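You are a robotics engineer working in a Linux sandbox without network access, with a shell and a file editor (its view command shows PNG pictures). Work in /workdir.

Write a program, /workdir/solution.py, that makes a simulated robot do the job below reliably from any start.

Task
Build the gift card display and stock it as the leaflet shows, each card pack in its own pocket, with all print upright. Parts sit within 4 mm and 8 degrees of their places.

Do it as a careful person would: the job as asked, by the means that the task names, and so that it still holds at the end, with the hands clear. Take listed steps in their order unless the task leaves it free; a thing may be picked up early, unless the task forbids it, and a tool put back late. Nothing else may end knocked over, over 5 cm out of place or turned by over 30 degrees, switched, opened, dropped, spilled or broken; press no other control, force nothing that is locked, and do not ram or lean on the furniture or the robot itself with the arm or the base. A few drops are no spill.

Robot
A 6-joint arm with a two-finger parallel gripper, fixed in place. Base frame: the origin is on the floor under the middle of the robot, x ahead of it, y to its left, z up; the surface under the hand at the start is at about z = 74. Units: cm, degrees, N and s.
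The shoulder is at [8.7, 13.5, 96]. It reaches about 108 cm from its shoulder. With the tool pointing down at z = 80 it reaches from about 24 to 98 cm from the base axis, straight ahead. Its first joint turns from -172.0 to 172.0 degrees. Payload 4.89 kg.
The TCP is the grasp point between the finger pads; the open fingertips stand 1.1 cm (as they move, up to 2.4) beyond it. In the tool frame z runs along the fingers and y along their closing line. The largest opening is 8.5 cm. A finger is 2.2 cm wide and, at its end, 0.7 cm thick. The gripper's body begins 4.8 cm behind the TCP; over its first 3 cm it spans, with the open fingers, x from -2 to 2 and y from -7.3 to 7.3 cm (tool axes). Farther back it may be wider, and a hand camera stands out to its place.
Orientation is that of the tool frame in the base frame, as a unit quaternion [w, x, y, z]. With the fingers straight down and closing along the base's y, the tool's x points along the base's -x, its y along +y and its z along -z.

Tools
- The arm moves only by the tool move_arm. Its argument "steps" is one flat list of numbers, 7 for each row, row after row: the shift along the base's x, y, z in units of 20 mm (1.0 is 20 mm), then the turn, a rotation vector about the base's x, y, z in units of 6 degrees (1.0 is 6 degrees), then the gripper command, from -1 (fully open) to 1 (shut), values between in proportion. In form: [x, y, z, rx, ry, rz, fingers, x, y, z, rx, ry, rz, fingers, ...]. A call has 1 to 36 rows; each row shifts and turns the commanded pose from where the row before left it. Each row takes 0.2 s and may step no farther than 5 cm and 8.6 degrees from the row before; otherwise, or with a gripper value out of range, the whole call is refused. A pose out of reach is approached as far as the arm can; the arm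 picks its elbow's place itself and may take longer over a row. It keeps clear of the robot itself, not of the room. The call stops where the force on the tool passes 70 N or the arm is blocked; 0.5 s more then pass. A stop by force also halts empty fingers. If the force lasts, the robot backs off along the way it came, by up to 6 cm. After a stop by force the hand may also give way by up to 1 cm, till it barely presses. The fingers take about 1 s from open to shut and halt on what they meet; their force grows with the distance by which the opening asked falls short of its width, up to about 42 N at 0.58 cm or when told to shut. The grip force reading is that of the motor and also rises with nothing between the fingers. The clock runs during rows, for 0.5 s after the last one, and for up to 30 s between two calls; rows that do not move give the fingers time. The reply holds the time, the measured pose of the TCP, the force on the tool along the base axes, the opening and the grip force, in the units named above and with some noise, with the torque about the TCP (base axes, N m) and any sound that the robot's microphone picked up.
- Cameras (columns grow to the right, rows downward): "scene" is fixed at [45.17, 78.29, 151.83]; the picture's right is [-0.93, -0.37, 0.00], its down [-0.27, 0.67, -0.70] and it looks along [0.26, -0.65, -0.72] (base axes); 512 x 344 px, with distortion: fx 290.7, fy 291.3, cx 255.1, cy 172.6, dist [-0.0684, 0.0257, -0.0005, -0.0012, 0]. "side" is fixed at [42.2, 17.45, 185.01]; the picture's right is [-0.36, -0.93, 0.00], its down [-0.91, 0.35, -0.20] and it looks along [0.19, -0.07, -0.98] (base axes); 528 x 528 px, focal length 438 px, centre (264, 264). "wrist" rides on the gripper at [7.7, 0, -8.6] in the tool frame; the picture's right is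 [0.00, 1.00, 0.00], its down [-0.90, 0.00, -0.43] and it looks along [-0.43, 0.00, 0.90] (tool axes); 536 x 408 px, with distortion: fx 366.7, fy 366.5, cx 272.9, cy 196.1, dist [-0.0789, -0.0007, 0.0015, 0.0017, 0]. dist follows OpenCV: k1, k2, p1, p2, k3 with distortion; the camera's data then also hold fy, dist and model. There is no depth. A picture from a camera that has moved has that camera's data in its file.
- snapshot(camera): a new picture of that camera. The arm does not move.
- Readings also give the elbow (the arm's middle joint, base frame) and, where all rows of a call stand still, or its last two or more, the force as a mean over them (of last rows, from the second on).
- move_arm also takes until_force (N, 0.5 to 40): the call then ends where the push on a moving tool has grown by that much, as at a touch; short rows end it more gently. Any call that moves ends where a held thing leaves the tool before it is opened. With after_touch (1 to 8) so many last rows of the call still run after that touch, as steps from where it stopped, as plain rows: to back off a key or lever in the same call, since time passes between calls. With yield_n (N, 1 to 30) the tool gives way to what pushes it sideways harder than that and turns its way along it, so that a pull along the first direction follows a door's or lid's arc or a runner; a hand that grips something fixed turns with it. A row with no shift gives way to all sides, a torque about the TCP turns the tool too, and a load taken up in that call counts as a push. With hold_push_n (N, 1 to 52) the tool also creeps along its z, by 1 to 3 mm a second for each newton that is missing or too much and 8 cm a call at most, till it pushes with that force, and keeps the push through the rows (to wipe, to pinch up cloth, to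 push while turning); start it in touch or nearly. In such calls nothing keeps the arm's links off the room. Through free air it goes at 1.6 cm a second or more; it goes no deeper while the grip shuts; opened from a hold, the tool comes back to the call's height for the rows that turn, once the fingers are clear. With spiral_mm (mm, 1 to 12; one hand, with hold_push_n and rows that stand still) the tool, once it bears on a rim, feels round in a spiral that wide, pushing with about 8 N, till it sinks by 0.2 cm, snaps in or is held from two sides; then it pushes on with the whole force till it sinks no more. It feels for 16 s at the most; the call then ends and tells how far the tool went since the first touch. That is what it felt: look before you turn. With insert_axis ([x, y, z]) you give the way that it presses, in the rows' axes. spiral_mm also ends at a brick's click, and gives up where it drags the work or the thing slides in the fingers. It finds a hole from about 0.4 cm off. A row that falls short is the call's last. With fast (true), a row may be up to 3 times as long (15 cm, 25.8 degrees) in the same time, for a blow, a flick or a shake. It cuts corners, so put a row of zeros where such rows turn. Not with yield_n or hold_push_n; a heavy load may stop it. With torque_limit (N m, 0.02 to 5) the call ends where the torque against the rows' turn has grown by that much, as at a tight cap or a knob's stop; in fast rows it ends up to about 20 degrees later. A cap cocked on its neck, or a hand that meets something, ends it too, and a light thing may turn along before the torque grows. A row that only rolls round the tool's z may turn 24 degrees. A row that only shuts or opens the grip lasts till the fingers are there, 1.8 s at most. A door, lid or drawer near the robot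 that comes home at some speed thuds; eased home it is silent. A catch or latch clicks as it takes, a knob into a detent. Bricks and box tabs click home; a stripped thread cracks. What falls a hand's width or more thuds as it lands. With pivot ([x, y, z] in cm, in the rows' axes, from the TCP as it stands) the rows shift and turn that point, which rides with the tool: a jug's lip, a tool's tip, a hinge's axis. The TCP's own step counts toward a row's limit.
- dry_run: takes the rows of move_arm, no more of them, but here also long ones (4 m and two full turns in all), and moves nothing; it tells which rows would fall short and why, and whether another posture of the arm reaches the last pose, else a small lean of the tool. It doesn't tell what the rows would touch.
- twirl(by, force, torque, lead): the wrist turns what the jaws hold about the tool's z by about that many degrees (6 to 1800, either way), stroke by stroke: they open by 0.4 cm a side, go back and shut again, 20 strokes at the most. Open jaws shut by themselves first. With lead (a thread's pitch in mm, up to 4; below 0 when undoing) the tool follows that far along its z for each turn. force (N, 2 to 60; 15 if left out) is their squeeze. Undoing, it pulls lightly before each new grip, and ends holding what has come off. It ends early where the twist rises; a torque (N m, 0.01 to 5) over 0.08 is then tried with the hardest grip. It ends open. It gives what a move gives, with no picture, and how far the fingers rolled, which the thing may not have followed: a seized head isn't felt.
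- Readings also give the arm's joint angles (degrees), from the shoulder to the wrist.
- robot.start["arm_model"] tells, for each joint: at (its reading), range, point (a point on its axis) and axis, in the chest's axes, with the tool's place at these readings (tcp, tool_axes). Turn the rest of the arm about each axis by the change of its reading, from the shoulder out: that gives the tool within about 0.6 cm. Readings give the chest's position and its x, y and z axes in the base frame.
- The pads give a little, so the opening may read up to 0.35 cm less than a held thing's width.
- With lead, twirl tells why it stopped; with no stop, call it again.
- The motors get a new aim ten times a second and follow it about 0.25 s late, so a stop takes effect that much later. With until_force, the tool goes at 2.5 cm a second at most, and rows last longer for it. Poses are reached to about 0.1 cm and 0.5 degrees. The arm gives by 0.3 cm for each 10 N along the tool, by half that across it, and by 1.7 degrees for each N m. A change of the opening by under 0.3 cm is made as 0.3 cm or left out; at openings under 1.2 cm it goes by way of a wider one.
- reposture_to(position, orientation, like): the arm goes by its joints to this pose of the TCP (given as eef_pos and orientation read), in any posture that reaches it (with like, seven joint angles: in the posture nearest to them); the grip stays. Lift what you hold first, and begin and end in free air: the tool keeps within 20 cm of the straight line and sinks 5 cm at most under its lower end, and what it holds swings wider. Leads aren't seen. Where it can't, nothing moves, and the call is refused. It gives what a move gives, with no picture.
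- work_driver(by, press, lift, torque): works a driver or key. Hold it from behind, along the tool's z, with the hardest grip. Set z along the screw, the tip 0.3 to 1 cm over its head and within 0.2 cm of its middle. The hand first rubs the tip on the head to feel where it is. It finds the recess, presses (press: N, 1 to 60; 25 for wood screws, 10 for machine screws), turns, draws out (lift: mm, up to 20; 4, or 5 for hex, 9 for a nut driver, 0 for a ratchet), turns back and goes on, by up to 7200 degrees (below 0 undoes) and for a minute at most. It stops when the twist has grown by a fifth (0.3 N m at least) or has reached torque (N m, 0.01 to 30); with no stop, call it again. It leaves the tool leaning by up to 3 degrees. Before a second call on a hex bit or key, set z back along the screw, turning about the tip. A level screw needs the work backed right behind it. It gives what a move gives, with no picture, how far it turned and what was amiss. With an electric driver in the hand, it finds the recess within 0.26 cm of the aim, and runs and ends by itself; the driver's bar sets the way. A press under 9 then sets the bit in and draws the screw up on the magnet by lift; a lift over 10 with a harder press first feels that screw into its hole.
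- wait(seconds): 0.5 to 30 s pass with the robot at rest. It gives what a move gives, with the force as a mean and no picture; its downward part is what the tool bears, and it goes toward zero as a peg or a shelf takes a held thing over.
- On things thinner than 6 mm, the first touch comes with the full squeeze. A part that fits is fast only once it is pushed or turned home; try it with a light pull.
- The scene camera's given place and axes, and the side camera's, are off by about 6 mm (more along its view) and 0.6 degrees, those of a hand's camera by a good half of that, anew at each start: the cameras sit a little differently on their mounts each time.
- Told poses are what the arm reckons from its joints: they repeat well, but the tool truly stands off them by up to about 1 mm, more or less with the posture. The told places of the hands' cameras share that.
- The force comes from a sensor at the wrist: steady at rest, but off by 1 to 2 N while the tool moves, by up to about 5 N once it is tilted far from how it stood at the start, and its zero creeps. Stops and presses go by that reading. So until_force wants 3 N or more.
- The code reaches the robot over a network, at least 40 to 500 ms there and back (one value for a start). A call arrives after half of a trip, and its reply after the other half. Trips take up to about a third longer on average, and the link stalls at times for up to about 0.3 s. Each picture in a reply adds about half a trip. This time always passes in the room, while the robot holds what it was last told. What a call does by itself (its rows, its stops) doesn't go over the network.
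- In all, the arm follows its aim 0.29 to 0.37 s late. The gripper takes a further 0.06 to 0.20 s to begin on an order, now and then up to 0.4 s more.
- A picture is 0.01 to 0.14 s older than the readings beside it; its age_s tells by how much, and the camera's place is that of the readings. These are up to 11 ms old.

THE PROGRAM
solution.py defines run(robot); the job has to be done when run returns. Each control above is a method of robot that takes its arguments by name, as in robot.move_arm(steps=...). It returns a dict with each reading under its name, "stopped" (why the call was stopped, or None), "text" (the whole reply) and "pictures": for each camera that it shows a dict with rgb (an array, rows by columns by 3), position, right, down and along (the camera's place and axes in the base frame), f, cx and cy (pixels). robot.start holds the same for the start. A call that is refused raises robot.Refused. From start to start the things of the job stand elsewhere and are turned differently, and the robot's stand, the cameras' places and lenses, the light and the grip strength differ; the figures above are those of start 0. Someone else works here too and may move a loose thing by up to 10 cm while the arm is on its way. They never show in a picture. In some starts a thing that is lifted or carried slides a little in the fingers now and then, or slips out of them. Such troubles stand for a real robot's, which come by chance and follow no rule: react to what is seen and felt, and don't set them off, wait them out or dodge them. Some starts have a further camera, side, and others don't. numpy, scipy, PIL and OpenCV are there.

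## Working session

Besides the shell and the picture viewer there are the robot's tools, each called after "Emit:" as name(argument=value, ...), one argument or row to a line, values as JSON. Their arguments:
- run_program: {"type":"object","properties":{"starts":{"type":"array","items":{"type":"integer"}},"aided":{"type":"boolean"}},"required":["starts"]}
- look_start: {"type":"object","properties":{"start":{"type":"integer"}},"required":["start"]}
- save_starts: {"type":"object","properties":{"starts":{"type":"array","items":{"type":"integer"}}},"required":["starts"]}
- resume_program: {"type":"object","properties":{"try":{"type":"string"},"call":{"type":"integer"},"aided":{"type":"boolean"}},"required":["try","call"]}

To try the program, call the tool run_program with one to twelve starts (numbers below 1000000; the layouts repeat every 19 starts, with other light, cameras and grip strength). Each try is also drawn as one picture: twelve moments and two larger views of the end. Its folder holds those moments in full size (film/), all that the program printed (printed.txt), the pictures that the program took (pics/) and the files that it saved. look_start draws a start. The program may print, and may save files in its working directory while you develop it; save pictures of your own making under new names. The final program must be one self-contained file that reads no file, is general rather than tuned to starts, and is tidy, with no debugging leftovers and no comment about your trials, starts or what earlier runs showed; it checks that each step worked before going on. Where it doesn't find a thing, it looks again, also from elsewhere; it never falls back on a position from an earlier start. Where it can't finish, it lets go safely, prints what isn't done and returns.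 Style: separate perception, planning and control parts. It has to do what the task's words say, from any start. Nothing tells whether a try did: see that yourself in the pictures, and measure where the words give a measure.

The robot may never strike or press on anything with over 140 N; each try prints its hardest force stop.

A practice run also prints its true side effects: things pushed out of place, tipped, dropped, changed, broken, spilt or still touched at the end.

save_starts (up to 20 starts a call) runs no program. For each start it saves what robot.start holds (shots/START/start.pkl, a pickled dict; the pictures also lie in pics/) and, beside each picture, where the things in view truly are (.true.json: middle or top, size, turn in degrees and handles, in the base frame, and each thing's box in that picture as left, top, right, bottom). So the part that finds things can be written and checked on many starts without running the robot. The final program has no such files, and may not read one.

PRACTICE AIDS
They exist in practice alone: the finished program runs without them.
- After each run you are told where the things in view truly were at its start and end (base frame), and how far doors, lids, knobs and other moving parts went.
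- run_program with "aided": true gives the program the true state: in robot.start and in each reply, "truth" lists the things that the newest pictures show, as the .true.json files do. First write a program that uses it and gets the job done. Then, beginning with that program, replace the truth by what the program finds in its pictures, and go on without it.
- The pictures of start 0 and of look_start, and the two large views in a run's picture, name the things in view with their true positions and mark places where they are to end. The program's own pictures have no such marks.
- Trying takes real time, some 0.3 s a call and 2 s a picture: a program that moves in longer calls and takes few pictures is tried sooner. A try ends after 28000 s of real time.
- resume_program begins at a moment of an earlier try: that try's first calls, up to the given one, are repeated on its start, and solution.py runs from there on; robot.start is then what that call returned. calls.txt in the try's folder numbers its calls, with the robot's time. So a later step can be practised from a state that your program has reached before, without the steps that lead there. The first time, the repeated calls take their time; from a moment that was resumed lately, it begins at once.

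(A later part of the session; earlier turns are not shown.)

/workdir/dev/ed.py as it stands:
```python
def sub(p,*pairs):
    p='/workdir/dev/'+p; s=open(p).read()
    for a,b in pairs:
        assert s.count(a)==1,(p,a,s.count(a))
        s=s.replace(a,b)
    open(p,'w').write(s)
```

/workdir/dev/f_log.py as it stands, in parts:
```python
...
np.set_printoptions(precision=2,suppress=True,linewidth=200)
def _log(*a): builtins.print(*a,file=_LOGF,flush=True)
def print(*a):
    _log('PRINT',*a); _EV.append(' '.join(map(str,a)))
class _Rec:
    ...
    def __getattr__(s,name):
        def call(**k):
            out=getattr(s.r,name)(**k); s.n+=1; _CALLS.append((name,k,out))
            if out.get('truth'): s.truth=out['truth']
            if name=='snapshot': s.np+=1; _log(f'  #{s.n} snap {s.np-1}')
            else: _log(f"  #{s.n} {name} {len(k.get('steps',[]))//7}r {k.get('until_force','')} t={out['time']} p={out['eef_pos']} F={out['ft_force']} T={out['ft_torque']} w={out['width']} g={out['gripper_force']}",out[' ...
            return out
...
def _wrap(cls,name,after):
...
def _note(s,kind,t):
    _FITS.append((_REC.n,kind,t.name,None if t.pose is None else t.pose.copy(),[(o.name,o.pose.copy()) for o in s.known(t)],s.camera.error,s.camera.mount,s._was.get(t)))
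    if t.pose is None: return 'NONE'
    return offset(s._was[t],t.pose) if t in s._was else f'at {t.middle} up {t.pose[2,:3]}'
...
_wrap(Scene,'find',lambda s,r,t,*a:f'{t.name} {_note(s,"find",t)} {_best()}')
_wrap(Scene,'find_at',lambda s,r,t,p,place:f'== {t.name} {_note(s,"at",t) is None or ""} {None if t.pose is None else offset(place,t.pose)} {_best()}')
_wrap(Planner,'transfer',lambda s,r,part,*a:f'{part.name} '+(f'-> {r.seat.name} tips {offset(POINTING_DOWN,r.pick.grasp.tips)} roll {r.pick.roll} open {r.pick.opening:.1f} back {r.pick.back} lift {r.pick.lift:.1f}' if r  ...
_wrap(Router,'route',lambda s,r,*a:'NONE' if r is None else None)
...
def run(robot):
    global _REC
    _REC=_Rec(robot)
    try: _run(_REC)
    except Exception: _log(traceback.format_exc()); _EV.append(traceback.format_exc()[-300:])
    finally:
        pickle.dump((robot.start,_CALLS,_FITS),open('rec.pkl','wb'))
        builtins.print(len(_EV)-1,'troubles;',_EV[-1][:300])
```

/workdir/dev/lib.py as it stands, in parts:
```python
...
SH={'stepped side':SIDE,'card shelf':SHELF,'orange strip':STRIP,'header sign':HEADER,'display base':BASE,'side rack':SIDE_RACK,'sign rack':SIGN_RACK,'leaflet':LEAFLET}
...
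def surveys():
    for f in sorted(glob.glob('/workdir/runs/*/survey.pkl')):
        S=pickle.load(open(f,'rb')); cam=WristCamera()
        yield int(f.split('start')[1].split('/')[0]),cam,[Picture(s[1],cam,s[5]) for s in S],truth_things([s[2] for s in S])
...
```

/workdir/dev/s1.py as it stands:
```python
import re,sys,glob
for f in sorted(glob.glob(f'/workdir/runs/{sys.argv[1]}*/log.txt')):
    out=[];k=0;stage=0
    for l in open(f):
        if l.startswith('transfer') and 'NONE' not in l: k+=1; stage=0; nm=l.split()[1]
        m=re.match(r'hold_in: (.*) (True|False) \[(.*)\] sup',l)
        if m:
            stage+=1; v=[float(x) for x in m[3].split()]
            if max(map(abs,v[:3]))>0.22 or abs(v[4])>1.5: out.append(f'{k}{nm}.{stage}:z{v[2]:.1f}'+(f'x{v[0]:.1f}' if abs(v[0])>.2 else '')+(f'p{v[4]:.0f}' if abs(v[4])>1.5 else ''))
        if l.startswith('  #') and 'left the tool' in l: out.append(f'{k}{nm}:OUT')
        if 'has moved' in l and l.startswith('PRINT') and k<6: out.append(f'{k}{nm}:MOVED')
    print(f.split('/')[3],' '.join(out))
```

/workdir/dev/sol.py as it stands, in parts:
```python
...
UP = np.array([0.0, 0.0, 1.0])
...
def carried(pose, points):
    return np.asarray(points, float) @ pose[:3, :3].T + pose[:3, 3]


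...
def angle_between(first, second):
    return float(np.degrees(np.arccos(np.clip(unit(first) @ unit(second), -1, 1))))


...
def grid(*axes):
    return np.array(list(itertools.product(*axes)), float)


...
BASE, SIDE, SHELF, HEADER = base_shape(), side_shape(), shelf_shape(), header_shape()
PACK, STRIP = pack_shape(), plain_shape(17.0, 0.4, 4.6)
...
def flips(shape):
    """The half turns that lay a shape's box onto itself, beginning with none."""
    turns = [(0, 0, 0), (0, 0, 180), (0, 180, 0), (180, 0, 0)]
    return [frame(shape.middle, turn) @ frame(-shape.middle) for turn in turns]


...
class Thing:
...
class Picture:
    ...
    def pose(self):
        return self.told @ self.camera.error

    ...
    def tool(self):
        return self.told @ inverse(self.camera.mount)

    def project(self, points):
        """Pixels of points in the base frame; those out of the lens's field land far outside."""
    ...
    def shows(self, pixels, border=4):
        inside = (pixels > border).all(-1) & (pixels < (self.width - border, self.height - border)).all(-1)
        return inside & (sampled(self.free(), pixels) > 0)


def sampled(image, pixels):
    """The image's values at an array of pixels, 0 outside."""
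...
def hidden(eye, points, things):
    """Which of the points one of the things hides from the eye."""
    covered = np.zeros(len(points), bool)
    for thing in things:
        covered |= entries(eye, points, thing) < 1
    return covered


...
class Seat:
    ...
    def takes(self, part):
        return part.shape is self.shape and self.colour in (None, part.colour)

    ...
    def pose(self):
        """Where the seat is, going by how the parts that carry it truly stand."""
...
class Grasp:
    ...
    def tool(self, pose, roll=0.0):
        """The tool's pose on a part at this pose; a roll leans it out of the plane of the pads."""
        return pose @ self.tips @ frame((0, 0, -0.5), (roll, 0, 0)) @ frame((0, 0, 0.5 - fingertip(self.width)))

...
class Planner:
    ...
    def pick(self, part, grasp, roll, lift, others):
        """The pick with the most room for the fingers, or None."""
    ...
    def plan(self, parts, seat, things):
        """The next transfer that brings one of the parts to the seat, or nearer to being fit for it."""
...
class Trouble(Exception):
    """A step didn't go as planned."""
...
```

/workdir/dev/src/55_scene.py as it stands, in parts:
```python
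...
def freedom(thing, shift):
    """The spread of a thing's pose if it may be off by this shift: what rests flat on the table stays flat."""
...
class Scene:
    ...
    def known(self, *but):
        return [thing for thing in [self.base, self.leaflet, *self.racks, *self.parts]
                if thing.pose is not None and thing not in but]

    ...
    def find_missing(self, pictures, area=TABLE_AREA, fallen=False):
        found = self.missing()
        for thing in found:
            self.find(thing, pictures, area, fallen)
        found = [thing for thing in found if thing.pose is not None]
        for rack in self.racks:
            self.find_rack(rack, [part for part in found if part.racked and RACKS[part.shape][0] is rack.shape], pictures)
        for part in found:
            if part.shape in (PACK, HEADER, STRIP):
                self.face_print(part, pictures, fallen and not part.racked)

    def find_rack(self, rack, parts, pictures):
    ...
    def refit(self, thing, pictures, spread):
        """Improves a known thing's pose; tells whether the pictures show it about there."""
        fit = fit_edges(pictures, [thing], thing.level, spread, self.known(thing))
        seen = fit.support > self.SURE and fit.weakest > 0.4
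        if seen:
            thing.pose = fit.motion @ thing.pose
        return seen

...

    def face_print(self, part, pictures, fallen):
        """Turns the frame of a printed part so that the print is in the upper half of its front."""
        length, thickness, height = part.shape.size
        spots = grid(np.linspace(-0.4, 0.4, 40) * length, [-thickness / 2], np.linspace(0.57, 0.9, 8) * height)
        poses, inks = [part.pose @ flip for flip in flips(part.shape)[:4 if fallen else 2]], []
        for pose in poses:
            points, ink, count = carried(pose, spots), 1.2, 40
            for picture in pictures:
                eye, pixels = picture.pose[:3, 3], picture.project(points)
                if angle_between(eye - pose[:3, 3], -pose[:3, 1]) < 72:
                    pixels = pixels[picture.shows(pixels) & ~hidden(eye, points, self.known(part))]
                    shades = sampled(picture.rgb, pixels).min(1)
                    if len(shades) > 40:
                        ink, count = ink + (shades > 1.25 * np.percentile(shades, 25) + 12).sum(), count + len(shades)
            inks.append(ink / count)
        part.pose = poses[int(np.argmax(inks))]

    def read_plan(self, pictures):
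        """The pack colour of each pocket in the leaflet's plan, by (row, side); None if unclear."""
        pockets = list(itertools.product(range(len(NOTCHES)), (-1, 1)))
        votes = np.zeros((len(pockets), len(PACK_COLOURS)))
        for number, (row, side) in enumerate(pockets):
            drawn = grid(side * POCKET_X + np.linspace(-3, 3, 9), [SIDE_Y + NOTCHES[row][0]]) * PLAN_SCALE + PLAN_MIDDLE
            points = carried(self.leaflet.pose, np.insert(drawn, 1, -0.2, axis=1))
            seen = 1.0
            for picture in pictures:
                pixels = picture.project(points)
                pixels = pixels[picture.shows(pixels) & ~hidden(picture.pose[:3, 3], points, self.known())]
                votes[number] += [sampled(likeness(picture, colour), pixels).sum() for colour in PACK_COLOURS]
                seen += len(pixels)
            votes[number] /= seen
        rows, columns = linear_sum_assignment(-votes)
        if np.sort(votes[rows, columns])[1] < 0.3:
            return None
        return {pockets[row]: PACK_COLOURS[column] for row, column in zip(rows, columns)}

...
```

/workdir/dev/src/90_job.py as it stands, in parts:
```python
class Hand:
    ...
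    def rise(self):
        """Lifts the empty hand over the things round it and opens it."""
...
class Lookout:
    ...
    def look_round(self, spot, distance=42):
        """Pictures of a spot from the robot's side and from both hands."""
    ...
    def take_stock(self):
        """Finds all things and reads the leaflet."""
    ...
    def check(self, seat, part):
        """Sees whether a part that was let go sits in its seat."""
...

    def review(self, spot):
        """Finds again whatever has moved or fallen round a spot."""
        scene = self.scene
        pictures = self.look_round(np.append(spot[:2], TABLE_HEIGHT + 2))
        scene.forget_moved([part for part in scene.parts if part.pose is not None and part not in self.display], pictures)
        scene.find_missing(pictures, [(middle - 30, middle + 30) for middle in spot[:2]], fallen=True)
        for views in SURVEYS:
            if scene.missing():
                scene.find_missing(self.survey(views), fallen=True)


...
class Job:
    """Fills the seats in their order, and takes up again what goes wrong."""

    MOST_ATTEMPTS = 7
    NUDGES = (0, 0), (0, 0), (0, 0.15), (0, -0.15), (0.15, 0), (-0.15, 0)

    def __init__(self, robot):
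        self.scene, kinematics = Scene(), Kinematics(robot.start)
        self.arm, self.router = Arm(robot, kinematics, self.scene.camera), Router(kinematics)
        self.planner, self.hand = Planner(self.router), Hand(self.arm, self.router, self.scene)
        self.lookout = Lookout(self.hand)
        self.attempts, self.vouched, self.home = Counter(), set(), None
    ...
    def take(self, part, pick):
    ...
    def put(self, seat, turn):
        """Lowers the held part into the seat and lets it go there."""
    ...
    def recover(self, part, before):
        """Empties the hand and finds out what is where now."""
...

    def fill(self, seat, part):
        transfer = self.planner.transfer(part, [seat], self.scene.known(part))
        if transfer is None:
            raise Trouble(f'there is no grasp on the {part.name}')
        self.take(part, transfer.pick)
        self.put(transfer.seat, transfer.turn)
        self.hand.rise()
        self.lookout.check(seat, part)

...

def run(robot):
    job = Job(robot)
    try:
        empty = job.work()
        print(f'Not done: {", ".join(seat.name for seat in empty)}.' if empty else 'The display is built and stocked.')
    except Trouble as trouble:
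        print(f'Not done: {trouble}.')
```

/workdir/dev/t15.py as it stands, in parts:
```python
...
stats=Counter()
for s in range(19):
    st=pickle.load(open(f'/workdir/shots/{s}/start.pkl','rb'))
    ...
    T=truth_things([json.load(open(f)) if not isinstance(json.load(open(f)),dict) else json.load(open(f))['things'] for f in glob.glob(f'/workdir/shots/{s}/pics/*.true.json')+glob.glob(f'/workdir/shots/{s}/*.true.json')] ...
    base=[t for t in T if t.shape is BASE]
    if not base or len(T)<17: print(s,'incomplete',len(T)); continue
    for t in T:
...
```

```bash
cd /workdir/dev && python - <<'EOF'
s=open('t15.py').read()
a=s.index('for s in range(19):'); b=s.index("    base=[t for")
s=s[:a]+'''import os
if not os.path.exists('truths.pkl'): pickle.dump([(n,[(t.name,t.pose) for t in T]) for n,c,P,T in surveys()],open('truths.pkl','wb'))
st=pickle.load(open('/workdir/shots/0/start.pkl','rb'))
for s,T in pickle.load(open('truths.pkl','rb')):
    T=[Thing(n,SH.get(n,PACK),'',p) for n,p in T]
'''+s[b:].replace("len(T)<17","len(T)<15")
open('t15.py','w').write(s)
EOF
OMP_NUM_THREADS=1 timeout 60 python t15.py none | head -3; (OMP_NUM_THREADS=1 timeout 500 python t15.py pack > /tmp/a.txt 2>&1 & OMP_NUM_THREADS=1 timeout 500 python t15.py s > /tmp/b.txt 2>&1; wait); cat /tmp/a.txt /tmp/b.txt
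```

```text
20 45>45 | 30r6>45 | 45>75 | 45>75 | 30>45 | 30>75 7s
21 45>45 | 45>45 | 45>45 | 45>75 | 30>75 | 18>45 7s
22 30>45 | 30>45 | 45>75 | 45>45 | 45>75 | 45>75 7s
23 30>45 | 45>45 | NONE r89 c2.0 | 45>45 | 45>75 | 30>45 8s
24 30>45 | 45>45 | 45>75 | 18>45 | 45>75 | 30>45 8s
25 45>45 | 45>45 | 45>75 | 45>75 | 18r6>45 | 45>45 7s
26 30>45 | 30>45 | 45>75 | 45>45 | 30r6>75 | NONE r78 c0.2 7s
27 30>45 | 45>45 | NONE r55 c0.4 | 45>75 | 30>45 | 18r-6>75 7s
28 18>45 | 45>45 | 45>75 | 45>45 | 45>75 | 45>75 8s
29 45>45 | 45>45 | 45>45 | 45>45 | 30>45 | 30>75 8s
30 45>45 | 45>45 | 45>75 | 45>45 | 45>45 | 45>45 7s
31 45>45 | 45>45 | 45>45 | 45>45 | 30>75 | 45>75 8s
20 NONE r91 c0.4 | NONE r92 c0.6 | 45>60 | 45>60 | 45>45 | 18>NONE r58 c-1.1 2s
21 NONE r104 c1.0 | NONE r107 c2.6 | 45>60 | 45>60 | 30>45 | 18>NONE r64 c-1.1 1s
22 NONE r87 c0.5 | NONE r87 c0.0 | 45>60 | 45>60 | 45>45 | 30>NONE r49 c-1.1 2s
23 18 | NONE r108 c1.0 | 45>60 | 45>60 | 45>45 | NONE r99 c0.2 2s
24 18 | NONE r80 c0.0 | 45>60 | 45>60 | 45>45 | 30>NONE r48 c-1.1 2s
25 18 | NONE r96 c0.5 | 45>60 | 45>60 | 45>45 | 18>NONE r54 c-1.1 2s
26 18 | NONE r89 c0.1 | 45>60 | 45>60 | 45>45 | 45>NONE r48 c-1.1 3s
27 NONE r86 c0.1 | NONE r89 c0.9 | 45>60 | 45>60 | 18>45 | NONE r64 c1.4 3s
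28 NONE r70 c0.7 | NONE r105 c3.4 | 45>60 | 45>60 | 45>45 | 18>NONE r63 c-1.1 1s
29 NONE r93 c0.0 | NONE r96 c2.3 | 45>60 | 45>60 | 45>45 | NONE r92 c5.2 4s
30 18 | NONE r95 c0.4 | 45>60 | 45>60 | 45>45 | 30>NONE r53 c-1.1 2s
31 NONE r102 c0.1 | NONE r108 c3.5 | 45>60 | 45>60 | 45>45 | 18>NONE r63 c-1.1 1s
32 NONE r99 c0.1 | NONE r102 c0.9 | 45>60 | 45>60 | 18>45 | NONE r99 c0.1 2s
33 18 | NONE r96 c0.1 | 30>60 | 45>60 | NONE r93 c1.5 | NONE r95 c4.7 4s
34 NONE r86 c0.0 | NONE r88 c0.0 | 45>60 | 45>60 | 45>45 | NONE r98 c3.4 3s
35 NONE r70 c-0.8 | NONE r96 c0.5 | 45>60 | 45>60 | 45>45 | 18>NONE r59 c-1.1 2s
Counter({False: 53, True: 43})Traceback (most recent call last):
  File "/workdir/dev/t15.py", line 37, in <module>
    print(s,' | '.join(out),f'{time.time()-t0:.0f}s',flush=True)
                                           ^^
NameError: name 't0' is not defined. Did you mean: 't'?
```

```bash
cd /workdir/dev && python - <<'EOF'
from ed import sub
s=open('src/90_job.py').read()
a=s.index('    def fill(self, seat, part):'); b=s.index('def run(robot):')
s=s[:a]+'''    def carry_out(self, transfer, seat):
        if transfer is None:
            self.attempts[seat] += 3
            raise Trouble(f'no grasp is found for the {seat.name}')
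        self.take(transfer.part, transfer.pick)
        self.put(transfer.seat, transfer.turn)
        self.hand.rise()
        if transfer.seat is seat:
            self.lookout.check(seat, transfer.part)
        else:
            self.lookout.check_stopover(transfer.part)

    def parts_for(self, seat):
        parts = [part for part in self.scene.known(*self.lookout.display) if seat.takes(part)]
        return sorted(parts, key=lambda part: np.linalg.norm(part.middle - self.router.kinematics.origin))

    def next_seat(self):
        """The first empty seat that can be filled."""
        return next((seat for seat in self.lookout.seats
                     if not seat.part and self.attempts[seat] < self.MOST_ATTEMPTS and self.parts_for(seat)
                     and all(support.part for support in seat.supports)), None)

    def work(self):
        """Does the job, and returns the seats that are left empty."""
        self.lookout.take_stock()
        for seat in iter(self.next_seat, None):
            self.attempts[seat] += 1
            transfer = self.planner.plan(self.parts_for(seat), seat, self.scene.known())
            part = transfer.part if transfer else self.parts_for(seat)[0]
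            before = part.pose
            try:
                self.carry_out(transfer, seat)
            except Trouble as trouble:
                print(f'Looking again, as {trouble}.')
                self.recover(part, before)
        return [seat for seat in self.lookout.seats if not seat.part]


'''+s[b:]
open('src/90_job.py','w').write(s)
sub('src/90_job.py',('MOST_ATTEMPTS = 7','MOST_ATTEMPTS = 10'),
('''    def review(self, spot):''','''    def check_stopover(self, part):
        """Sees whether a part that was stood somewhere for a new grasp still stands there, and which way up."""
        pictures = self.look_round(part.middle, 36)
        if not self.scene.refit(part, pictures, freedom(part, 0.8)):
            raise Trouble(f'the {part.name} does not stand as it was put')
        self.scene.face_print(part, pictures, fallen=True)

    def review(self, spot):'''))
sub('src/55_scene.py',('''            if part.shape in (PACK, HEADER, STRIP):
                self.face_print(part, pictures, fallen and not part.racked)
''','''            self.face_print(part, pictures, fallen and not part.racked)
'''))
s=open('src/55_scene.py').read()
a=s.index('    def face_print('); b=s.index('    def read_plan(')
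s=s[:a]+'''    def ink(self, part, pose, pictures):
        """How many spots on the upper half of the part's front show print, and how many are seen."""
        length, thickness, height = part.shape.size
        spots = grid(np.linspace(-0.4, 0.4, 40) * length, [-thickness / 2], np.linspace(0.57, 0.9, 8) * height)
        points, counts = carried(pose, spots), np.zeros(2)
        for picture in pictures:
            eye, pixels = picture.pose[:3, 3], picture.project(points)
            if angle_between(eye - pose[:3, 3], -pose[:3, 1]) < 72:
                pixels = pixels[picture.shows(pixels) & ~hidden(eye, points, self.known(part))]
                shades = sampled(picture.rgb, pixels).min(1)
                if len(shades) > 40:
                    counts += (shades > 1.25 * np.percentile(shades, 25) + 12).sum(), len(shades)
        return counts

    def face_print(self, part, pictures, fallen):
        """Turns the frame of a printed part so that the print is in the upper half of its front."""
        if part.shape in (PACK, STRIP, HEADER):
            poses = [part.pose @ flip for flip in flips(part.shape)[:4 if fallen and part.shape is not HEADER else 2]]
            counts = np.array([self.ink(part, pose, pictures) for pose in poses])
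            if part.shape is PACK:
                counts = np.repeat(counts[::2] + counts[1::2], 2, axis=0)
            part.pose = poses[np.argmax((counts[:, 0] + 2.4) / (counts[:, 1] + 40))]

'''+s[b:]
open('src/55_scene.py','w').write(s)
sub('f_log.py',
("out=getattr(s.r,name)(**k); s.n+=1; _CALLS.append((name,k,out))","out=getattr(s.r,name)(**k); s.n+=1; _dump(('call',name,k,{a:b for a,b in out.items() if a!='pictures'}))"),
("def _log(*a)","_PK=open('rec.pkl','wb')\ndef _dump(x): pickle.dump(x,_PK); _PK.flush()\ndef _log(*a)"),
("    _FITS.append((_REC.n,kind","    _dump(('fit',_REC.n,kind"),
("        pickle.dump((robot.start,_CALLS,_FITS),open('rec.pkl','wb'))\n",""),
("    _REC=_Rec(robot)\n","    _REC=_Rec(robot); _dump(('start',{a:b for a,b in robot.start.items() if a!='pictures'}))\n"),
("_wrap(Planner,'transfer',lambda s,r,part,*a:f'{part.name} '+(f'-> {r.seat.name} tips","_wrap(Planner,'plan',lambda s,r,*a:(f'{r.part.name} -> {r.seat.name} tilt {angle_between(r.pick.grasp.tool(r.part.pose)[:3,2],-UP):.0f} tips"),
("_wrap(Scene,'find_at'","_wrap(Scene,'face_print',lambda s,r,t,*a,**k:f'{t.name} up {t.pose[2,:3]}' if _REC.n>30 else None)\n_wrap(Scene,'find_at'"))
EOF
sed -i "s/l.startswith('transfer')/l.startswith('plan:')/" s1.py; python build.py f_log.py; ls /workdir/runs/010_start48/pics | sed -n 5,12p; cat /workdir/runs/010_start48/pics/00[1-9]_wrist.json | head -c 500
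```

```text
1854 lines
000_wrist.json
000_wrist.png
002_wrist.json
002_wrist.png
005_wrist.json
005_wrist.png
007_wrist.json
007_wrist.png
{"position": [33.58, -1.05, 135.1], "right": [0.0844, 0.9964, 0.0006], "down": [0.9808, -0.0832, 0.1762], "along": [0.1756, -0.0143, -0.9844], "f": 366.7, "cx": 272.9, "cy": 196.1, "fy": 366.5, "dist": [-0.0789, -0.0007, 0.0015, 0.0017, 0], "model": "radial", "age_s": 0.138}{"position": [39.27, 29.2, 134.68], "right": [-0.7046, 0.7096, 0.0078], "down": [0.6962, 0.6891, 0.2012], "along": [0.1374, 0.1472, -0.9795], "f": 366.7, "cx": 272.9, "cy": 196.1, "fy": 366.5, "dist": [-0.0789, -0.0007, 0.001
```

Emit:
run_program(
  starts=[40,43,44,46,47,48,50,52,53,54],
  aided=true,
)

```text
start 40: the program ran to its end; ended at 966 s after 500 calls; force stops 0; side effects: none; picture: runs/011_start40/film.png
truly, at the start (base frame, cm): stepped side middle [91.0, -24.0, 81.9], turned -105.0 degrees; stepped side middle [95.8, -25.3, 81.9], turned -105.0 degrees; card shelf middle [55.1, 30.8, 75.6], turned -150.0 degrees; card shelf middle [60.1, 8.1, 75.6], turned -103.0 degrees; card shelf middle [73.1, 33.5, 75.6], turned -73.0 degrees; green card pack middle [78.0, -11.5, 76.7], turned -151.0 degrees; red card pack middle [93.4, 16.3, 76.7], turned -113.0 degrees; purple card pack middle [59.0, -8.8, 76.7], turned 122.0 degrees; pink card pack middle [77.3, -20.3, 76.7], turned 105.0 degrees; orange card pack middle [90.2, -9.3, 76.7], turned -98.0 degrees; blue card pack middle [49.2, -27.4, 76.7], turned 98.0 degrees; orange strip middle [90.4, 39.7, 76.8], turned -86.0 degrees; header sign middle [94.7, 40.0, 79.8], turned -86.0 degrees; display base middle [77.5, 7.0, 75.3], turned -90.0 degrees
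truly, at the end (base frame, cm): stepped side middle [78.3, 17.1, 82.1], turned 0.0 degrees; stepped side middle [78.3, -3.1, 82.1], turned 0.0 degrees; card shelf middle [77.6, 7.0, 82.0], turned -90.0 degrees; card shelf middle [72.7, 7.0, 78.8], turned -90.0 degrees; card shelf middle [82.4, 6.9, 85.2], turned -90.0 degrees; green card pack middle [72.8, 11.9, 81.1], turned 90.0 degrees; red card pack middle [72.7, 2.2, 81.1], turned 90.0 degrees; purple card pack middle [77.5, 11.9, 84.3], turned 91.0 degrees; pink card pack middle [77.6, 2.2, 84.3], turned -90.0 degrees; orange card pack middle [82.4, 11.8, 87.5], turned 90.0 degrees; blue card pack middle [82.4, 2.2, 87.5], turned 90.0 degrees; orange strip middle [69.1, 7.1, 83.2], turned 1.0 degrees; header sign middle [85.1, 6.9, 91.5], turned -90.0 degrees; display base middle [77.5, 7.0, 75.3], turned -90.0 degrees
7 troubles; Not done: strip.

start 43: the program ran to its end; ended at 818 s after 438 calls; force stops 0; side effects: none; picture: runs/011_start43/film.png
truly, at the start (base frame, cm): stepped side middle [62.7, -21.9, 81.9], turned -104.0 degrees; stepped side middle [67.6, -23.1, 81.9], turned -104.0 degrees; card shelf middle [48.9, 38.4, 75.6], turned -113.0 degrees; card shelf middle [59.0, 32.9, 75.6], turned -92.0 degrees; card shelf middle [65.6, 35.4, 75.6], turned -97.0 degrees; green card pack middle [48.1, -32.6, 76.7], turned 155.0 degrees; red card pack middle [48.0, 10.6, 76.7], turned -50.0 degrees; purple card pack middle [58.8, -42.1, 76.7], turned 61.0 degrees; pink card pack middle [75.7, -35.9, 76.7], turned -61.0 degrees; orange card pack middle [67.6, -43.2, 76.7], turned -136.0 degrees; blue card pack middle [45.0, -6.9, 76.7], turned 107.0 degrees;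 orange strip middle [72.0, 33.8, 76.8], turned -92.0 degrees; header sign middle [76.4, 33.6, 79.8], turned -92.0 degrees; side rack middle [65.1, -22.5, 75.0], turned -104.0 degrees
truly, at the end (base frame, cm): stepped side middle [63.3, 12.1, 82.1], turned 0.0 degrees; stepped side middle [63.3, -8.1, 82.1], turned 0.0 degrees; card shelf middle [57.8, 1.9, 78.8], turned 90.0 degrees; card shelf middle [62.6, 1.9, 82.0], turned 90.0 degrees; card shelf middle [67.4, 2.0, 85.2], turned 90.0 degrees; green card pack middle [57.9, 6.8, 81.1], turned 90.0 degrees; red card pack middle [57.7, -2.9, 81.1], turned -90.0 degrees; purple card pack middle [62.5, 6.8, 84.3], turned -90.0 degrees; pink card pack middle [62.6, -2.9, 84.3], turned -90.0 degrees; orange card pack middle [67.4, 6.8, 87.5], turned 90.0 degrees; blue card pack middle [67.4, -2.9, 87.5], turned 90.0 degrees; orange strip middle [54.1, 2.0, 77.0], turned -90.0 degrees; header sign middle [70.2, 1.9, 91.5], turned -90.0 degrees; display base middle [62.5, 2.0, 75.3], turned -90.0 degrees; side rack middle [65.1, -22.5, 75.0], turned -104.0 degrees; leaflet middle [84.2, -6.9, 87.3], turned -92.0 degrees
1 troubles; The display is built and stocked.

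start 44: the program ran to its end; ended at 797 s after 381 calls; force stops 0; side effects: none; picture: runs/011_start44/film.png
truly, at the start (base frame, cm): stepped side middle [75.0, -34.3, 81.9], turned -98.0 degrees; stepped side middle [79.9, -35.0, 81.9], turned -98.0 degrees; card shelf middle [57.7, 26.0, 75.6], turned 93.0 degrees; card shelf middle [66.1, 17.7, 75.6], turned -89.0 degrees; card shelf middle [71.7, 20.6, 75.6], turned -90.0 degrees; green card pack middle [89.7, -48.3, 76.7], turned -141.0 degrees; red card pack middle [72.3, -53.9, 76.7], turned -169.0 degrees; purple card pack middle [46.9, -0.7, 76.7], turned -137.0 degrees; pink card pack middle [38.8, -18.6, 76.7], turned 17.0 degrees; orange card pack middle [63.1, -37.7, 76.7], turned -15.0 degrees; blue card pack middle [52.5, -38.1, 76.7], turned -166.0 degrees; orange strip middle [79.1, 19.3, 76.8], turned -78.0 degrees; header sign middle [83.3, 20.2, 79.8], turned -78.0 degrees
truly, at the end (base frame, cm): stepped side middle [68.3, 2.1, 82.1], turned 0.0 degrees; stepped side middle [68.3, -18.1, 82.1], turned 0.0 degrees; card shelf middle [62.8, -7.9, 78.8], turned 90.0 degrees; card shelf middle [67.6, -8.1, 82.0], turned -90.0 degrees; card shelf middle [72.4, -8.0, 85.2], turned -90.0 degrees; green card pack middle [62.7, -3.1, 81.1], turned 90.0 degrees; red card pack middle [62.8, -12.6, 81.1], turned 90.0 degrees; purple card pack middle [67.6, -3.3, 84.3], turned -90.0 degrees; pink card pack middle [67.7, -13.0, 84.3], turned -90.0 degrees; orange card pack middle [72.4, -3.2, 87.5], turned 90.0 degrees; blue card pack middle [72.4, -12.8, 87.5], turned 90.0 degrees; orange strip middle [59.1, -8.0, 77.0], turned -90.0 degrees; header sign middle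 [75.0, -7.9, 91.5], turned -90.0 degrees; display base middle [67.5, -8.0, 75.3], turned -90.0 degrees; side rack middle [77.4, -34.6, 75.0], turned -98.0 degrees
0 troubles; The display is built and stocked.

start 46: the program ran to its end; ended at 775 s after 391 calls; force stops 0; side effects: none; picture: runs/011_start46/film.png
truly, at the start (base frame, cm): stepped side middle [67.0, -38.8, 81.9], turned -97.0 degrees; stepped side middle [72.0, -39.4, 81.9], turned -97.0 degrees; card shelf middle [38.0, 9.1, 75.6], turned 73.0 degrees; card shelf middle [53.2, 23.5, 75.6], turned -89.0 degrees; card shelf middle [58.6, 24.2, 75.6], turned 87.0 degrees; green card pack middle [60.6, -45.9, 76.7], turned -70.0 degrees; red card pack middle [87.7, -33.9, 76.7], turned -8.0 degrees; purple card pack middle [56.6, -27.3, 76.7], turned 4.0 degrees; pink card pack middle [58.4, -34.0, 76.7], turned 23.0 degrees; orange card pack middle [44.0, -43.4, 76.7], turned -29.0 degrees; blue card pack middle [35.2, -19.9, 76.7], turned 63.0 degrees; orange strip middle [71.2, 24.4, 76.8], turned -95.0 degrees; header sign middle [75.5, 24.0, 79.8], turned -95.0 degrees; sign rack middle [73.4, 24.2, 75.0], turned -95.0 degrees; display base middle [57.5, -8.0, 75.3], turned -90.0 degrees
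truly, at the end (base frame, cm): stepped side middle [58.3, 2.1, 82.1], turned 0.0 degrees; stepped side middle [58.3, -18.1, 82.1], turned 0.0 degrees; card shelf middle [52.8, -8.1, 78.8], turned 90.0 degrees; card shelf middle [57.6, -8.1, 82.0], turned 90.0 degrees; card shelf middle [62.4, -8.0, 85.2], turned 90.0 degrees; green card pack middle [52.8, -3.3, 81.1], turned 90.0 degrees; red card pack middle [52.7, -13.0, 81.1], turned 89.0 degrees; purple card pack middle [57.7, -3.3, 84.3], turned 90.0 degrees; pink card pack middle [57.7, -13.0, 84.3], turned 90.0 degrees; orange card pack middle [62.5, -3.2, 87.5], turned 89.0 degrees; blue card pack middle [62.5, -13.0, 87.5], turned 90.0 degrees; orange strip middle [49.1, -8.0, 83.2], turned 180.0 degrees; header sign middle [65.1, -8.0, 91.5], turned -90.0 degrees; display base middle [57.5, -8.0, 75.3], turned -90.0 degrees; sign rack middle [73.5, 24.2, 75.0], turned -95.0 degrees
3 troubles; Not done: strip.

start 47: the program ran to its end; ended at 653 s after 353 calls; force stops 0; side effects: none; picture: runs/011_start47/film.png
truly, at the start (base frame, cm): stepped side middle [86.3, -27.2, 81.9], turned -126.0 degrees; stepped side middle [90.4, -30.2, 81.9], turned -126.0 degrees; card shelf middle [61.4, 34.7, 75.6], turned -119.0 degrees; card shelf middle [74.1, 31.3, 75.6], turned -94.0 degrees; card shelf middle [53.1, 12.5, 75.6], turned 171.0 degrees; green card pack middle [86.9, -47.2, 76.7], turned -142.0 degrees; red card pack middle [56.9, -32.4, 76.7], turned -173.0 degrees; purple card pack middle [92.1, -13.0, 76.7], turned -113.0 degrees; pink card pack middle [59.9, -23.8, 76.7], turned 146.0 degrees; orange card pack middle [95.4, 0.1, 76.7], turned -77.0 degrees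; blue card pack middle [69.3, -34.6, 76.7], turned 172.0 degrees; orange strip middle [82.5, 24.5, 76.8], turned -97.0 degrees; header sign middle [86.8, 23.9, 79.8], turned -97.0 degrees; display base middle [77.5, -3.0, 75.3], turned -90.0 degrees; sign rack middle [84.8, 24.2, 75.0], turned -97.0 degrees
truly, at the end (base frame, cm): stepped side middle [78.3, 7.1, 82.1], turned 0.0 degrees; stepped side middle [78.3, -13.1, 82.1], turned 0.0 degrees; card shelf middle [77.6, -3.0, 82.0], turned -90.0 degrees; card shelf middle [82.4, -3.0, 85.2], turned 90.0 degrees; card shelf middle [72.7, -3.1, 78.8], turned 90.0 degrees; green card pack middle [72.7, 1.7, 81.1], turned -90.0 degrees; red card pack middle [72.8, -7.9, 81.1], turned -90.0 degrees; purple card pack middle [77.6, 1.8, 84.3], turned -90.0 degrees; pink card pack middle [77.6, -7.8, 84.3], turned -90.0 degrees; orange card pack middle [82.5, 1.8, 87.5], turned 90.0 degrees; blue card pack middle [82.4, -7.9, 87.5], turned -90.0 degrees; orange strip middle [69.1, -3.0, 77.0], turned -90.0 degrees; header sign middle [85.1, -3.0, 91.5], turned -90.0 degrees; display base middle [77.5, -3.0, 75.3], turned -90.0 degrees; sign rack middle [85.0, 24.1, 75.0], turned -97.0 degrees
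0 troubles; The display is built and stocked.

start 48: the program ran to its end; ended at 673 s after 359 calls; force stops 0; side effects: none; picture: runs/011_start48/film.png
truly, at the start (base frame, cm): stepped side middle [76.4, -32.1, 81.9], turned -94.0 degrees; stepped side middle [81.4, -32.4, 81.9], turned -94.0 degrees; card shelf middle [49.2, 15.2, 75.6], turned -110.0 degrees; card shelf middle [63.0, 25.7, 75.6], turned -104.0 degrees; card shelf middle [72.3, 25.0, 75.6], turned -85.0 degrees; green card pack middle [76.5, -20.3, 76.7], turned 166.0 degrees; red card pack middle [66.0, -21.4, 76.7], turned -154.0 degrees; purple card pack middle [54.4, -39.7, 76.7], turned -53.0 degrees; pink card pack middle [65.3, -32.3, 76.7], turned 92.0 degrees; orange card pack middle [79.5, -47.0, 76.7], turned 123.0 degrees; blue card pack middle [54.2, -23.4, 76.7], turned 110.0 degrees; orange strip middle [79.2, 28.9, 76.8], turned -95.0 degrees; header sign middle [83.5, 28.5, 79.8], turned -95.0 degrees
truly, at the end (base frame, cm): stepped side middle [68.3, 7.1, 82.1], turned 0.0 degrees; stepped side middle [68.3, -13.1, 82.1], turned 0.0 degrees; card shelf middle [62.8, -2.9, 78.8], turned -90.0 degrees; card shelf middle [67.6, -2.9, 82.0], turned -90.0 degrees; card shelf middle [72.4, -2.9, 85.2], turned 90.0 degrees; green card pack middle [62.8, 1.9, 81.1], turned -90.0 degrees; red card pack middle [62.8, -7.7, 81.1], turned -90.0 degrees; purple card pack middle [67.6, 2.0, 84.3], turned 90.0 degrees; pink card pack middle [67.6, -7.7, 84.3], turned -90.0 degrees; orange card pack middle [72.4, 1.9, 87.5], turned -90.0 degrees; blue card pack middle [72.4, -7.7, 87.5], turned -90.0 degrees; orange strip middle [59.1, -3.0,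 77.0], turned -90.0 degrees; header sign middle [75.0, -2.9, 91.5], turned -90.0 degrees; display base middle [67.5, -3.0, 75.3], turned -90.0 degrees
1 troubles; The display is built and stocked.

start 50: the program ran to its end; ended at 828 s after 377 calls; force stops 0; side effects: none; picture: runs/011_start50/film.png
truly, at the start (base frame, cm): stepped side middle [89.7, -25.4, 81.9], turned -94.0 degrees; stepped side middle [94.6, -25.7, 81.9], turned -94.0 degrees; card shelf middle [55.8, 19.3, 75.6], turned -70.0 degrees; card shelf middle [72.6, 28.7, 75.6], turned -84.0 degrees; card shelf middle [81.6, 30.9, 75.6], turned -88.0 degrees; green card pack middle [73.3, -29.3, 76.7], turned -40.0 degrees; red card pack middle [55.3, -35.1, 76.7], turned -72.0 degrees; purple card pack middle [93.9, -8.0, 76.7], turned 64.0 degrees; pink card pack middle [65.8, -30.2, 76.7], turned -97.0 degrees; orange card pack middle [76.1, -22.4, 76.7], turned -177.0 degrees; blue card pack middle [56.6, -16.9, 76.7], turned 19.0 degrees; orange strip middle [89.6, 33.6, 76.8], turned -89.0 degrees; header sign middle [94.0, 33.7, 79.8], turned -89.0 degrees
truly, at the end (base frame, cm): stepped side middle [78.3, 12.1, 82.1], turned 0.0 degrees; stepped side middle [78.3, -8.1, 82.1], turned 0.0 degrees; card shelf middle [72.8, 1.9, 78.8], turned -90.0 degrees; card shelf middle [77.6, 2.0, 82.0], turned -90.0 degrees; card shelf middle [82.4, 2.0, 85.2], turned -90.0 degrees; green card pack middle [72.9, 6.8, 81.1], turned -90.0 degrees; red card pack middle [72.8, -2.8, 81.1], turned -90.0 degrees; purple card pack middle [77.6, 6.7, 84.3], turned 90.0 degrees; pink card pack middle [77.6, -2.9, 84.3], turned -90.0 degrees; orange card pack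 middle [82.4, 6.8, 87.5], turned -90.0 degrees; blue card pack middle [82.4, -2.8, 87.5], turned -90.0 degrees; orange strip middle [69.1, 2.0, 77.0], turned -90.0 degrees; header sign middle [85.2, 1.9, 91.5], turned -90.0 degrees; display base middle [77.5, 2.0, 75.3], turned -90.0 degrees
1 troubles; The display is built and stocked.

start 52: the program ran to its end; ended at 1017 s after 466 calls; force stops 0; side effects: none; picture: runs/011_start52/film.png
truly, at the start (base frame, cm): stepped side middle [80.0, -36.2, 81.9], turned -64.0 degrees; stepped side middle [84.5, -33.9, 81.9], turned -64.0 degrees; card shelf middle [44.8, 11.4, 75.6], turned -123.0 degrees; card shelf middle [64.6, 28.9, 75.6], turned -69.0 degrees; card shelf middle [87.8, 1.8, 75.6], turned 91.0 degrees; green card pack middle [41.8, -28.6, 76.7], turned 46.0 degrees; red card pack middle [56.8, -22.5, 76.7], turned -111.0 degrees; purple card pack middle [42.3, -11.2, 76.7], turned -60.0 degrees; pink card pack middle [70.5, -47.0, 76.7], turned -84.0 degrees; orange card pack middle [70.2, -23.8, 76.7], turned 98.0 degrees; blue card pack middle [59.0, -45.4, 76.7], turned 87.0 degrees; orange strip middle [82.7, 28.6, 76.8], turned -89.0 degrees; header sign middle [87.0, 28.7, 79.8], turned -89.0 degrees
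truly, at the end (base frame, cm): stepped side middle [68.3, 7.1, 82.1], turned 0.0 degrees; stepped side middle [68.3, -13.1, 82.1], turned 0.0 degrees; card shelf middle [62.8, -3.0, 78.8], turned -90.0 degrees; card shelf middle [67.6, -3.0, 82.0], turned 90.0 degrees; card shelf middle [72.3, -3.0, 85.2], turned 90.0 degrees; green card pack middle [62.8, 1.9, 81.1], turned -90.0 degrees; red card pack middle [62.8, -7.7, 81.1], turned 90.0 degrees; purple card pack middle [67.5, 1.9, 84.3], turned -90.0 degrees; pink card pack middle [67.5, -7.8, 84.3], turned 90.0 degrees; orange card pack middle [72.3, 1.8, 87.5], turned 90.0 degrees; blue card pack middle [72.3, -7.9, 87.5], turned -90.0 degrees; orange strip middle [59.3, -2.9, 83.2], turned 180.0 degrees; header sign middle [74.9, -2.9, 91.5], turned -90.0 degrees; display base middle [67.5, -3.0, 75.3], turned -90.0 degrees
5 troubles; Not done: strip.

start 53: the program ran to its end; ended at 659 s after 345 calls; force stops 0; side effects: none; picture: runs/011_start53/film.png
truly, at the start (base frame, cm): stepped side middle [75.5, -21.9, 81.9], turned -63.0 degrees; stepped side middle [80.0, -19.6, 81.9], turned -63.0 degrees; card shelf middle [48.9, 20.9, 75.6], turned -138.0 degrees; card shelf middle [68.2, 29.1, 75.6], turned -105.0 degrees; card shelf middle [76.4, 32.2, 75.6], turned -85.0 degrees; green card pack middle [53.7, -6.4, 76.7], turned -112.0 degrees; red card pack middle [61.4, -17.3, 76.7], turned -63.0 degrees; purple card pack middle [64.2, -45.5, 76.7], turned 105.0 degrees; pink card pack middle [88.1, 2.5, 76.7], turned 107.0 degrees; orange card pack middle [49.0, -16.2, 76.7], turned 16.0 degrees; blue card pack middle [55.7, -25.4, 76.7], turned 165.0 degrees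; orange strip middle [83.7, 34.8, 76.8], turned -92.0 degrees; header sign middle [88.1, 34.7, 79.8], turned -92.0 degrees; display base middle [72.5, 2.0, 75.3], turned -90.0 degrees; side rack middle [77.7, -20.8, 75.0], turned -63.0 degrees
truly, at the end (base frame, cm): stepped side middle [73.3, 12.1, 82.1], turned 0.0 degrees; stepped side middle [73.3, -8.1, 82.1], turned 0.0 degrees; card shelf middle [67.7, 1.9, 78.8], turned 90.0 degrees; card shelf middle [72.6, 2.0, 82.0], turned -90.0 degrees; card shelf middle [77.3, 2.1, 85.2], turned 90.0 degrees; green card pack middle [67.7, 6.7, 81.1], turned -90.0 degrees; red card pack middle [67.7, -2.9, 81.1], turned 90.0 degrees; purple card pack middle [72.6, 6.8, 84.3], turned -90.0 degrees; pink card pack middle [72.6, -2.8, 84.3], turned -90.0 degrees; orange card pack middle [77.3, 6.8, 87.5], turned 90.0 degrees; blue card pack middle [77.3, -2.8, 87.5], turned -90.0 degrees; orange strip middle [64.1, 2.0, 77.0], turned -90.0 degrees; header sign middle [80.1, 2.0, 91.5], turned -90.0 degrees; display base middle [72.5, 2.0, 75.3], turned -90.0 degrees; side rack middle [77.7, -20.8, 75.0], turned -63.0 degrees
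0 troubles; The display is built and stocked.

start 54: the program ran to its end; ended at 766 s after 332 calls; force stops 0; side effects: none; picture: runs/011_start54/film.png
truly, at the start (base frame, cm): stepped side middle [80.8, -22.7, 81.9], turned -103.0 degrees; stepped side middle [85.7, -23.8, 81.9], turned -103.0 degrees; card shelf middle [62.4, 48.0, 75.6], turned 111.0 degrees; card shelf middle [58.2, 23.1, 75.6], turned -90.0 degrees; card shelf middle [75.9, 33.2, 75.6], turned 84.0 degrees; green card pack middle [64.3, -25.6, 76.7], turned 78.0 degrees; red card pack middle [55.6, -10.9, 76.7], turned 99.0 degrees; purple card pack middle [47.3, -13.0, 76.7], turned 163.0 degrees; pink card pack middle [72.1, -32.1, 76.7], turned -52.0 degrees; orange card pack middle [86.2, 5.8, 76.7], turned -77.0 degrees; blue card pack middle [72.1, -12.6, 76.7], turned 59.0 degrees; orange strip middle [87.1, 39.0, 76.8], turned -88.0 degrees; header sign middle [91.4, 39.2, 79.8], turned -88.0 degrees
truly, at the end (base frame, cm): stepped side middle [73.3, 17.1, 82.1], turned 0.0 degrees; stepped side middle [73.3, -3.1, 82.1], turned 0.0 degrees; card shelf middle [72.6, 7.0, 82.0], turned 90.0 degrees; card shelf middle [67.8, 7.0, 78.8], turned -90.0 degrees; card shelf middle [77.4, 7.0, 85.2], turned -90.0 degrees; green card pack middle [67.8, 11.7, 81.1], turned 90.0 degrees; red card pack middle [67.8, 2.2, 81.1], turned 90.0 degrees; purple card pack middle [72.6, 11.8, 84.3], turned 90.0 degrees; pink card pack middle [72.6, 2.1, 84.3], turned 90.0 degrees; orange card pack middle [77.3, 11.8, 87.5], turned 90.0 degrees; blue card pack middle [77.4, 2.1, 87.5], turned 90.0 degrees; orange strip middle [64.1, 7.0, 77.0], turned -90.0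 degrees; header sign middle [80.0, 6.8, 91.5], turned -90.0 degrees; display base middle [72.5, 7.0, 75.3], turned -90.0 degrees
0 troubles; The display is built and stocked.
```

```bash
cd /workdir/runs; python /workdir/dev/s1.py 011; cat > /workdir/dev/lg.sh <<'EOF'
#!/bin/bash
# lg.sh run pattern before after
grep -m1 -B$3 -A$4 -E "$2" /workdir/runs/$1/log.txt | sed -E 's/ T=\[[^]]*\]//; s/ \([0-9.]+s\)//; s/; the commanded pose is now the measured one//; s/ g=[0-9.]+//; s/ t=[0-9.]+//; s/move_arm //; s/ +/ /g; s/\[ /[/g' | cut -c1-170
EOF
chmod +x /workdir/dev/lg.sh; for s in 40 43 46 48 50 52; do echo "-- $s"; grep ^PRINT 011_start$s/log.txt | cut -c25-110 | uniq -c; done; /workdir/dev/lg.sh 011_start46 "^plan: strip" 0 200 | grep -vE "^ #|^regis" | head -50
```

```text
011_start40 1side.2:z-0.7 3shelf.3:z-0.3 8purple:OUT 17strip.3:z-0.2x0.3p-4
011_start43 1side.2:z-0.6 2side.1:z-1.8 2side.2:z-0.4 3shelf.2:z-0.2 5shelf.2:z-0.4 12header.11:z-0.2x0.5p-3
011_start44 5shelf.1:z-0.8 10green.4:z-0.6 12header.3:z-0.8 13strip.3:z-0.2x-0.2p3
011_start46 11red.3:z-0.8 12header.4:z-0.3
011_start47 3shelf.1:z-0.9 4shelf.1:z-0.3
011_start48 3shelf:MOVED 5shelf.2:z-0.3 6shelf.1:z-1.0
011_start50 7blue.2:z-0.6 8purple.1:z-1.0
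011_start52 1side.8:z0.4x-1.1p8 4shelf:OUT 7orange:OUT 12pink.2:z-0.5 15header.2:z-0.9
011_start53 
011_start54 
-- 40
      1 the arm stopped on its way: stopped in row 5: the held thing left the tool; the comman
      3 there is no way to the red pack.
      3 no grasp is found for the strip.
      1 
-- 43
      1 the hand has no room at the strip.
      1 lt and stocked.
-- 46
      3 no grasp is found for the strip.
      1 
-- 48
      1 the shelf has moved.
      1 lt and stocked.
-- 50
      1 the hand has no room at the strip.
      1 lt and stocked.
-- 52
      1 the arm stopped on its way: stopped in row 22: the held thing left the tool; the comma
      1 the arm stopped on its way: stopped in row 6: the held thing left the tool; the comman
      3 no grasp is found for the strip.
      1 
plan: strip -> slot of the strip tilt 45 tips [0.5 0. -3.6 68.88 -0. -166.3 ] roll 0 open 2.4 back 3.5 lift 2.2
refit: strip True [-0.06 -0.14 -0.03 -0.41 0.02 0.13] sup 0.95 weak 0.96 of 54 n1
refit: strip True [0.02 -0. -0.01 -0.11 -0. -0.1 ] sup 0.94 weak 0.88 of 54 n1
hold_in: strip True [-0.05 -0.06 -0.03 -0.03 0.05 -0.05] sup 0.94 weak 0.88 of 43 n8
take: hold [2.16 0.06 -5.36 -68.76 -0.08 166.31]
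plan_drop: hover 2.4 rel 0.0 open 1.3 back 3.5
hold_in: strip True [-0. 0.01 -0. -0. 0. 0.01] sup 0.92 weak 0.88 of 43 n8
measure: part-seat [-4.6 0.17 -0.1 -0.07 0.19 -0.07]
plan_drop: hover 2.4 rel 0.0 open 1.3 back 3.5
hold_in: strip True [-0. 0. -0. -0.01 0. -0.03] sup 0.93 weak 0.88 of 43 n8
measure: part-seat [-2.61 0.02 -0.07 -0.17 0.24 -0.03]
hold_in: strip True [0. -0. 0. -0.01 -0. -0.01] sup 0.91 weak 0.70 of 28 n8
measure: part-seat [-0.06 0.03 0.06 -0.25 0.45 -0.04]
put: ok
refit: strip True [-0.02 0.08 0.12 -0.14 0.16 0.05] sup 0.86 weak 0.83 of 192 n1
face_print: strip up [-1. -0. 0.]
plan: NONE
PRINT Looking again, as no grasp is found for the strip.
plan: NONE
PRINT Looking again, as no grasp is found for the strip.
plan: NONE
PRINT Looking again, as no grasp is found for the strip.
PRINT Not done: strip.
```

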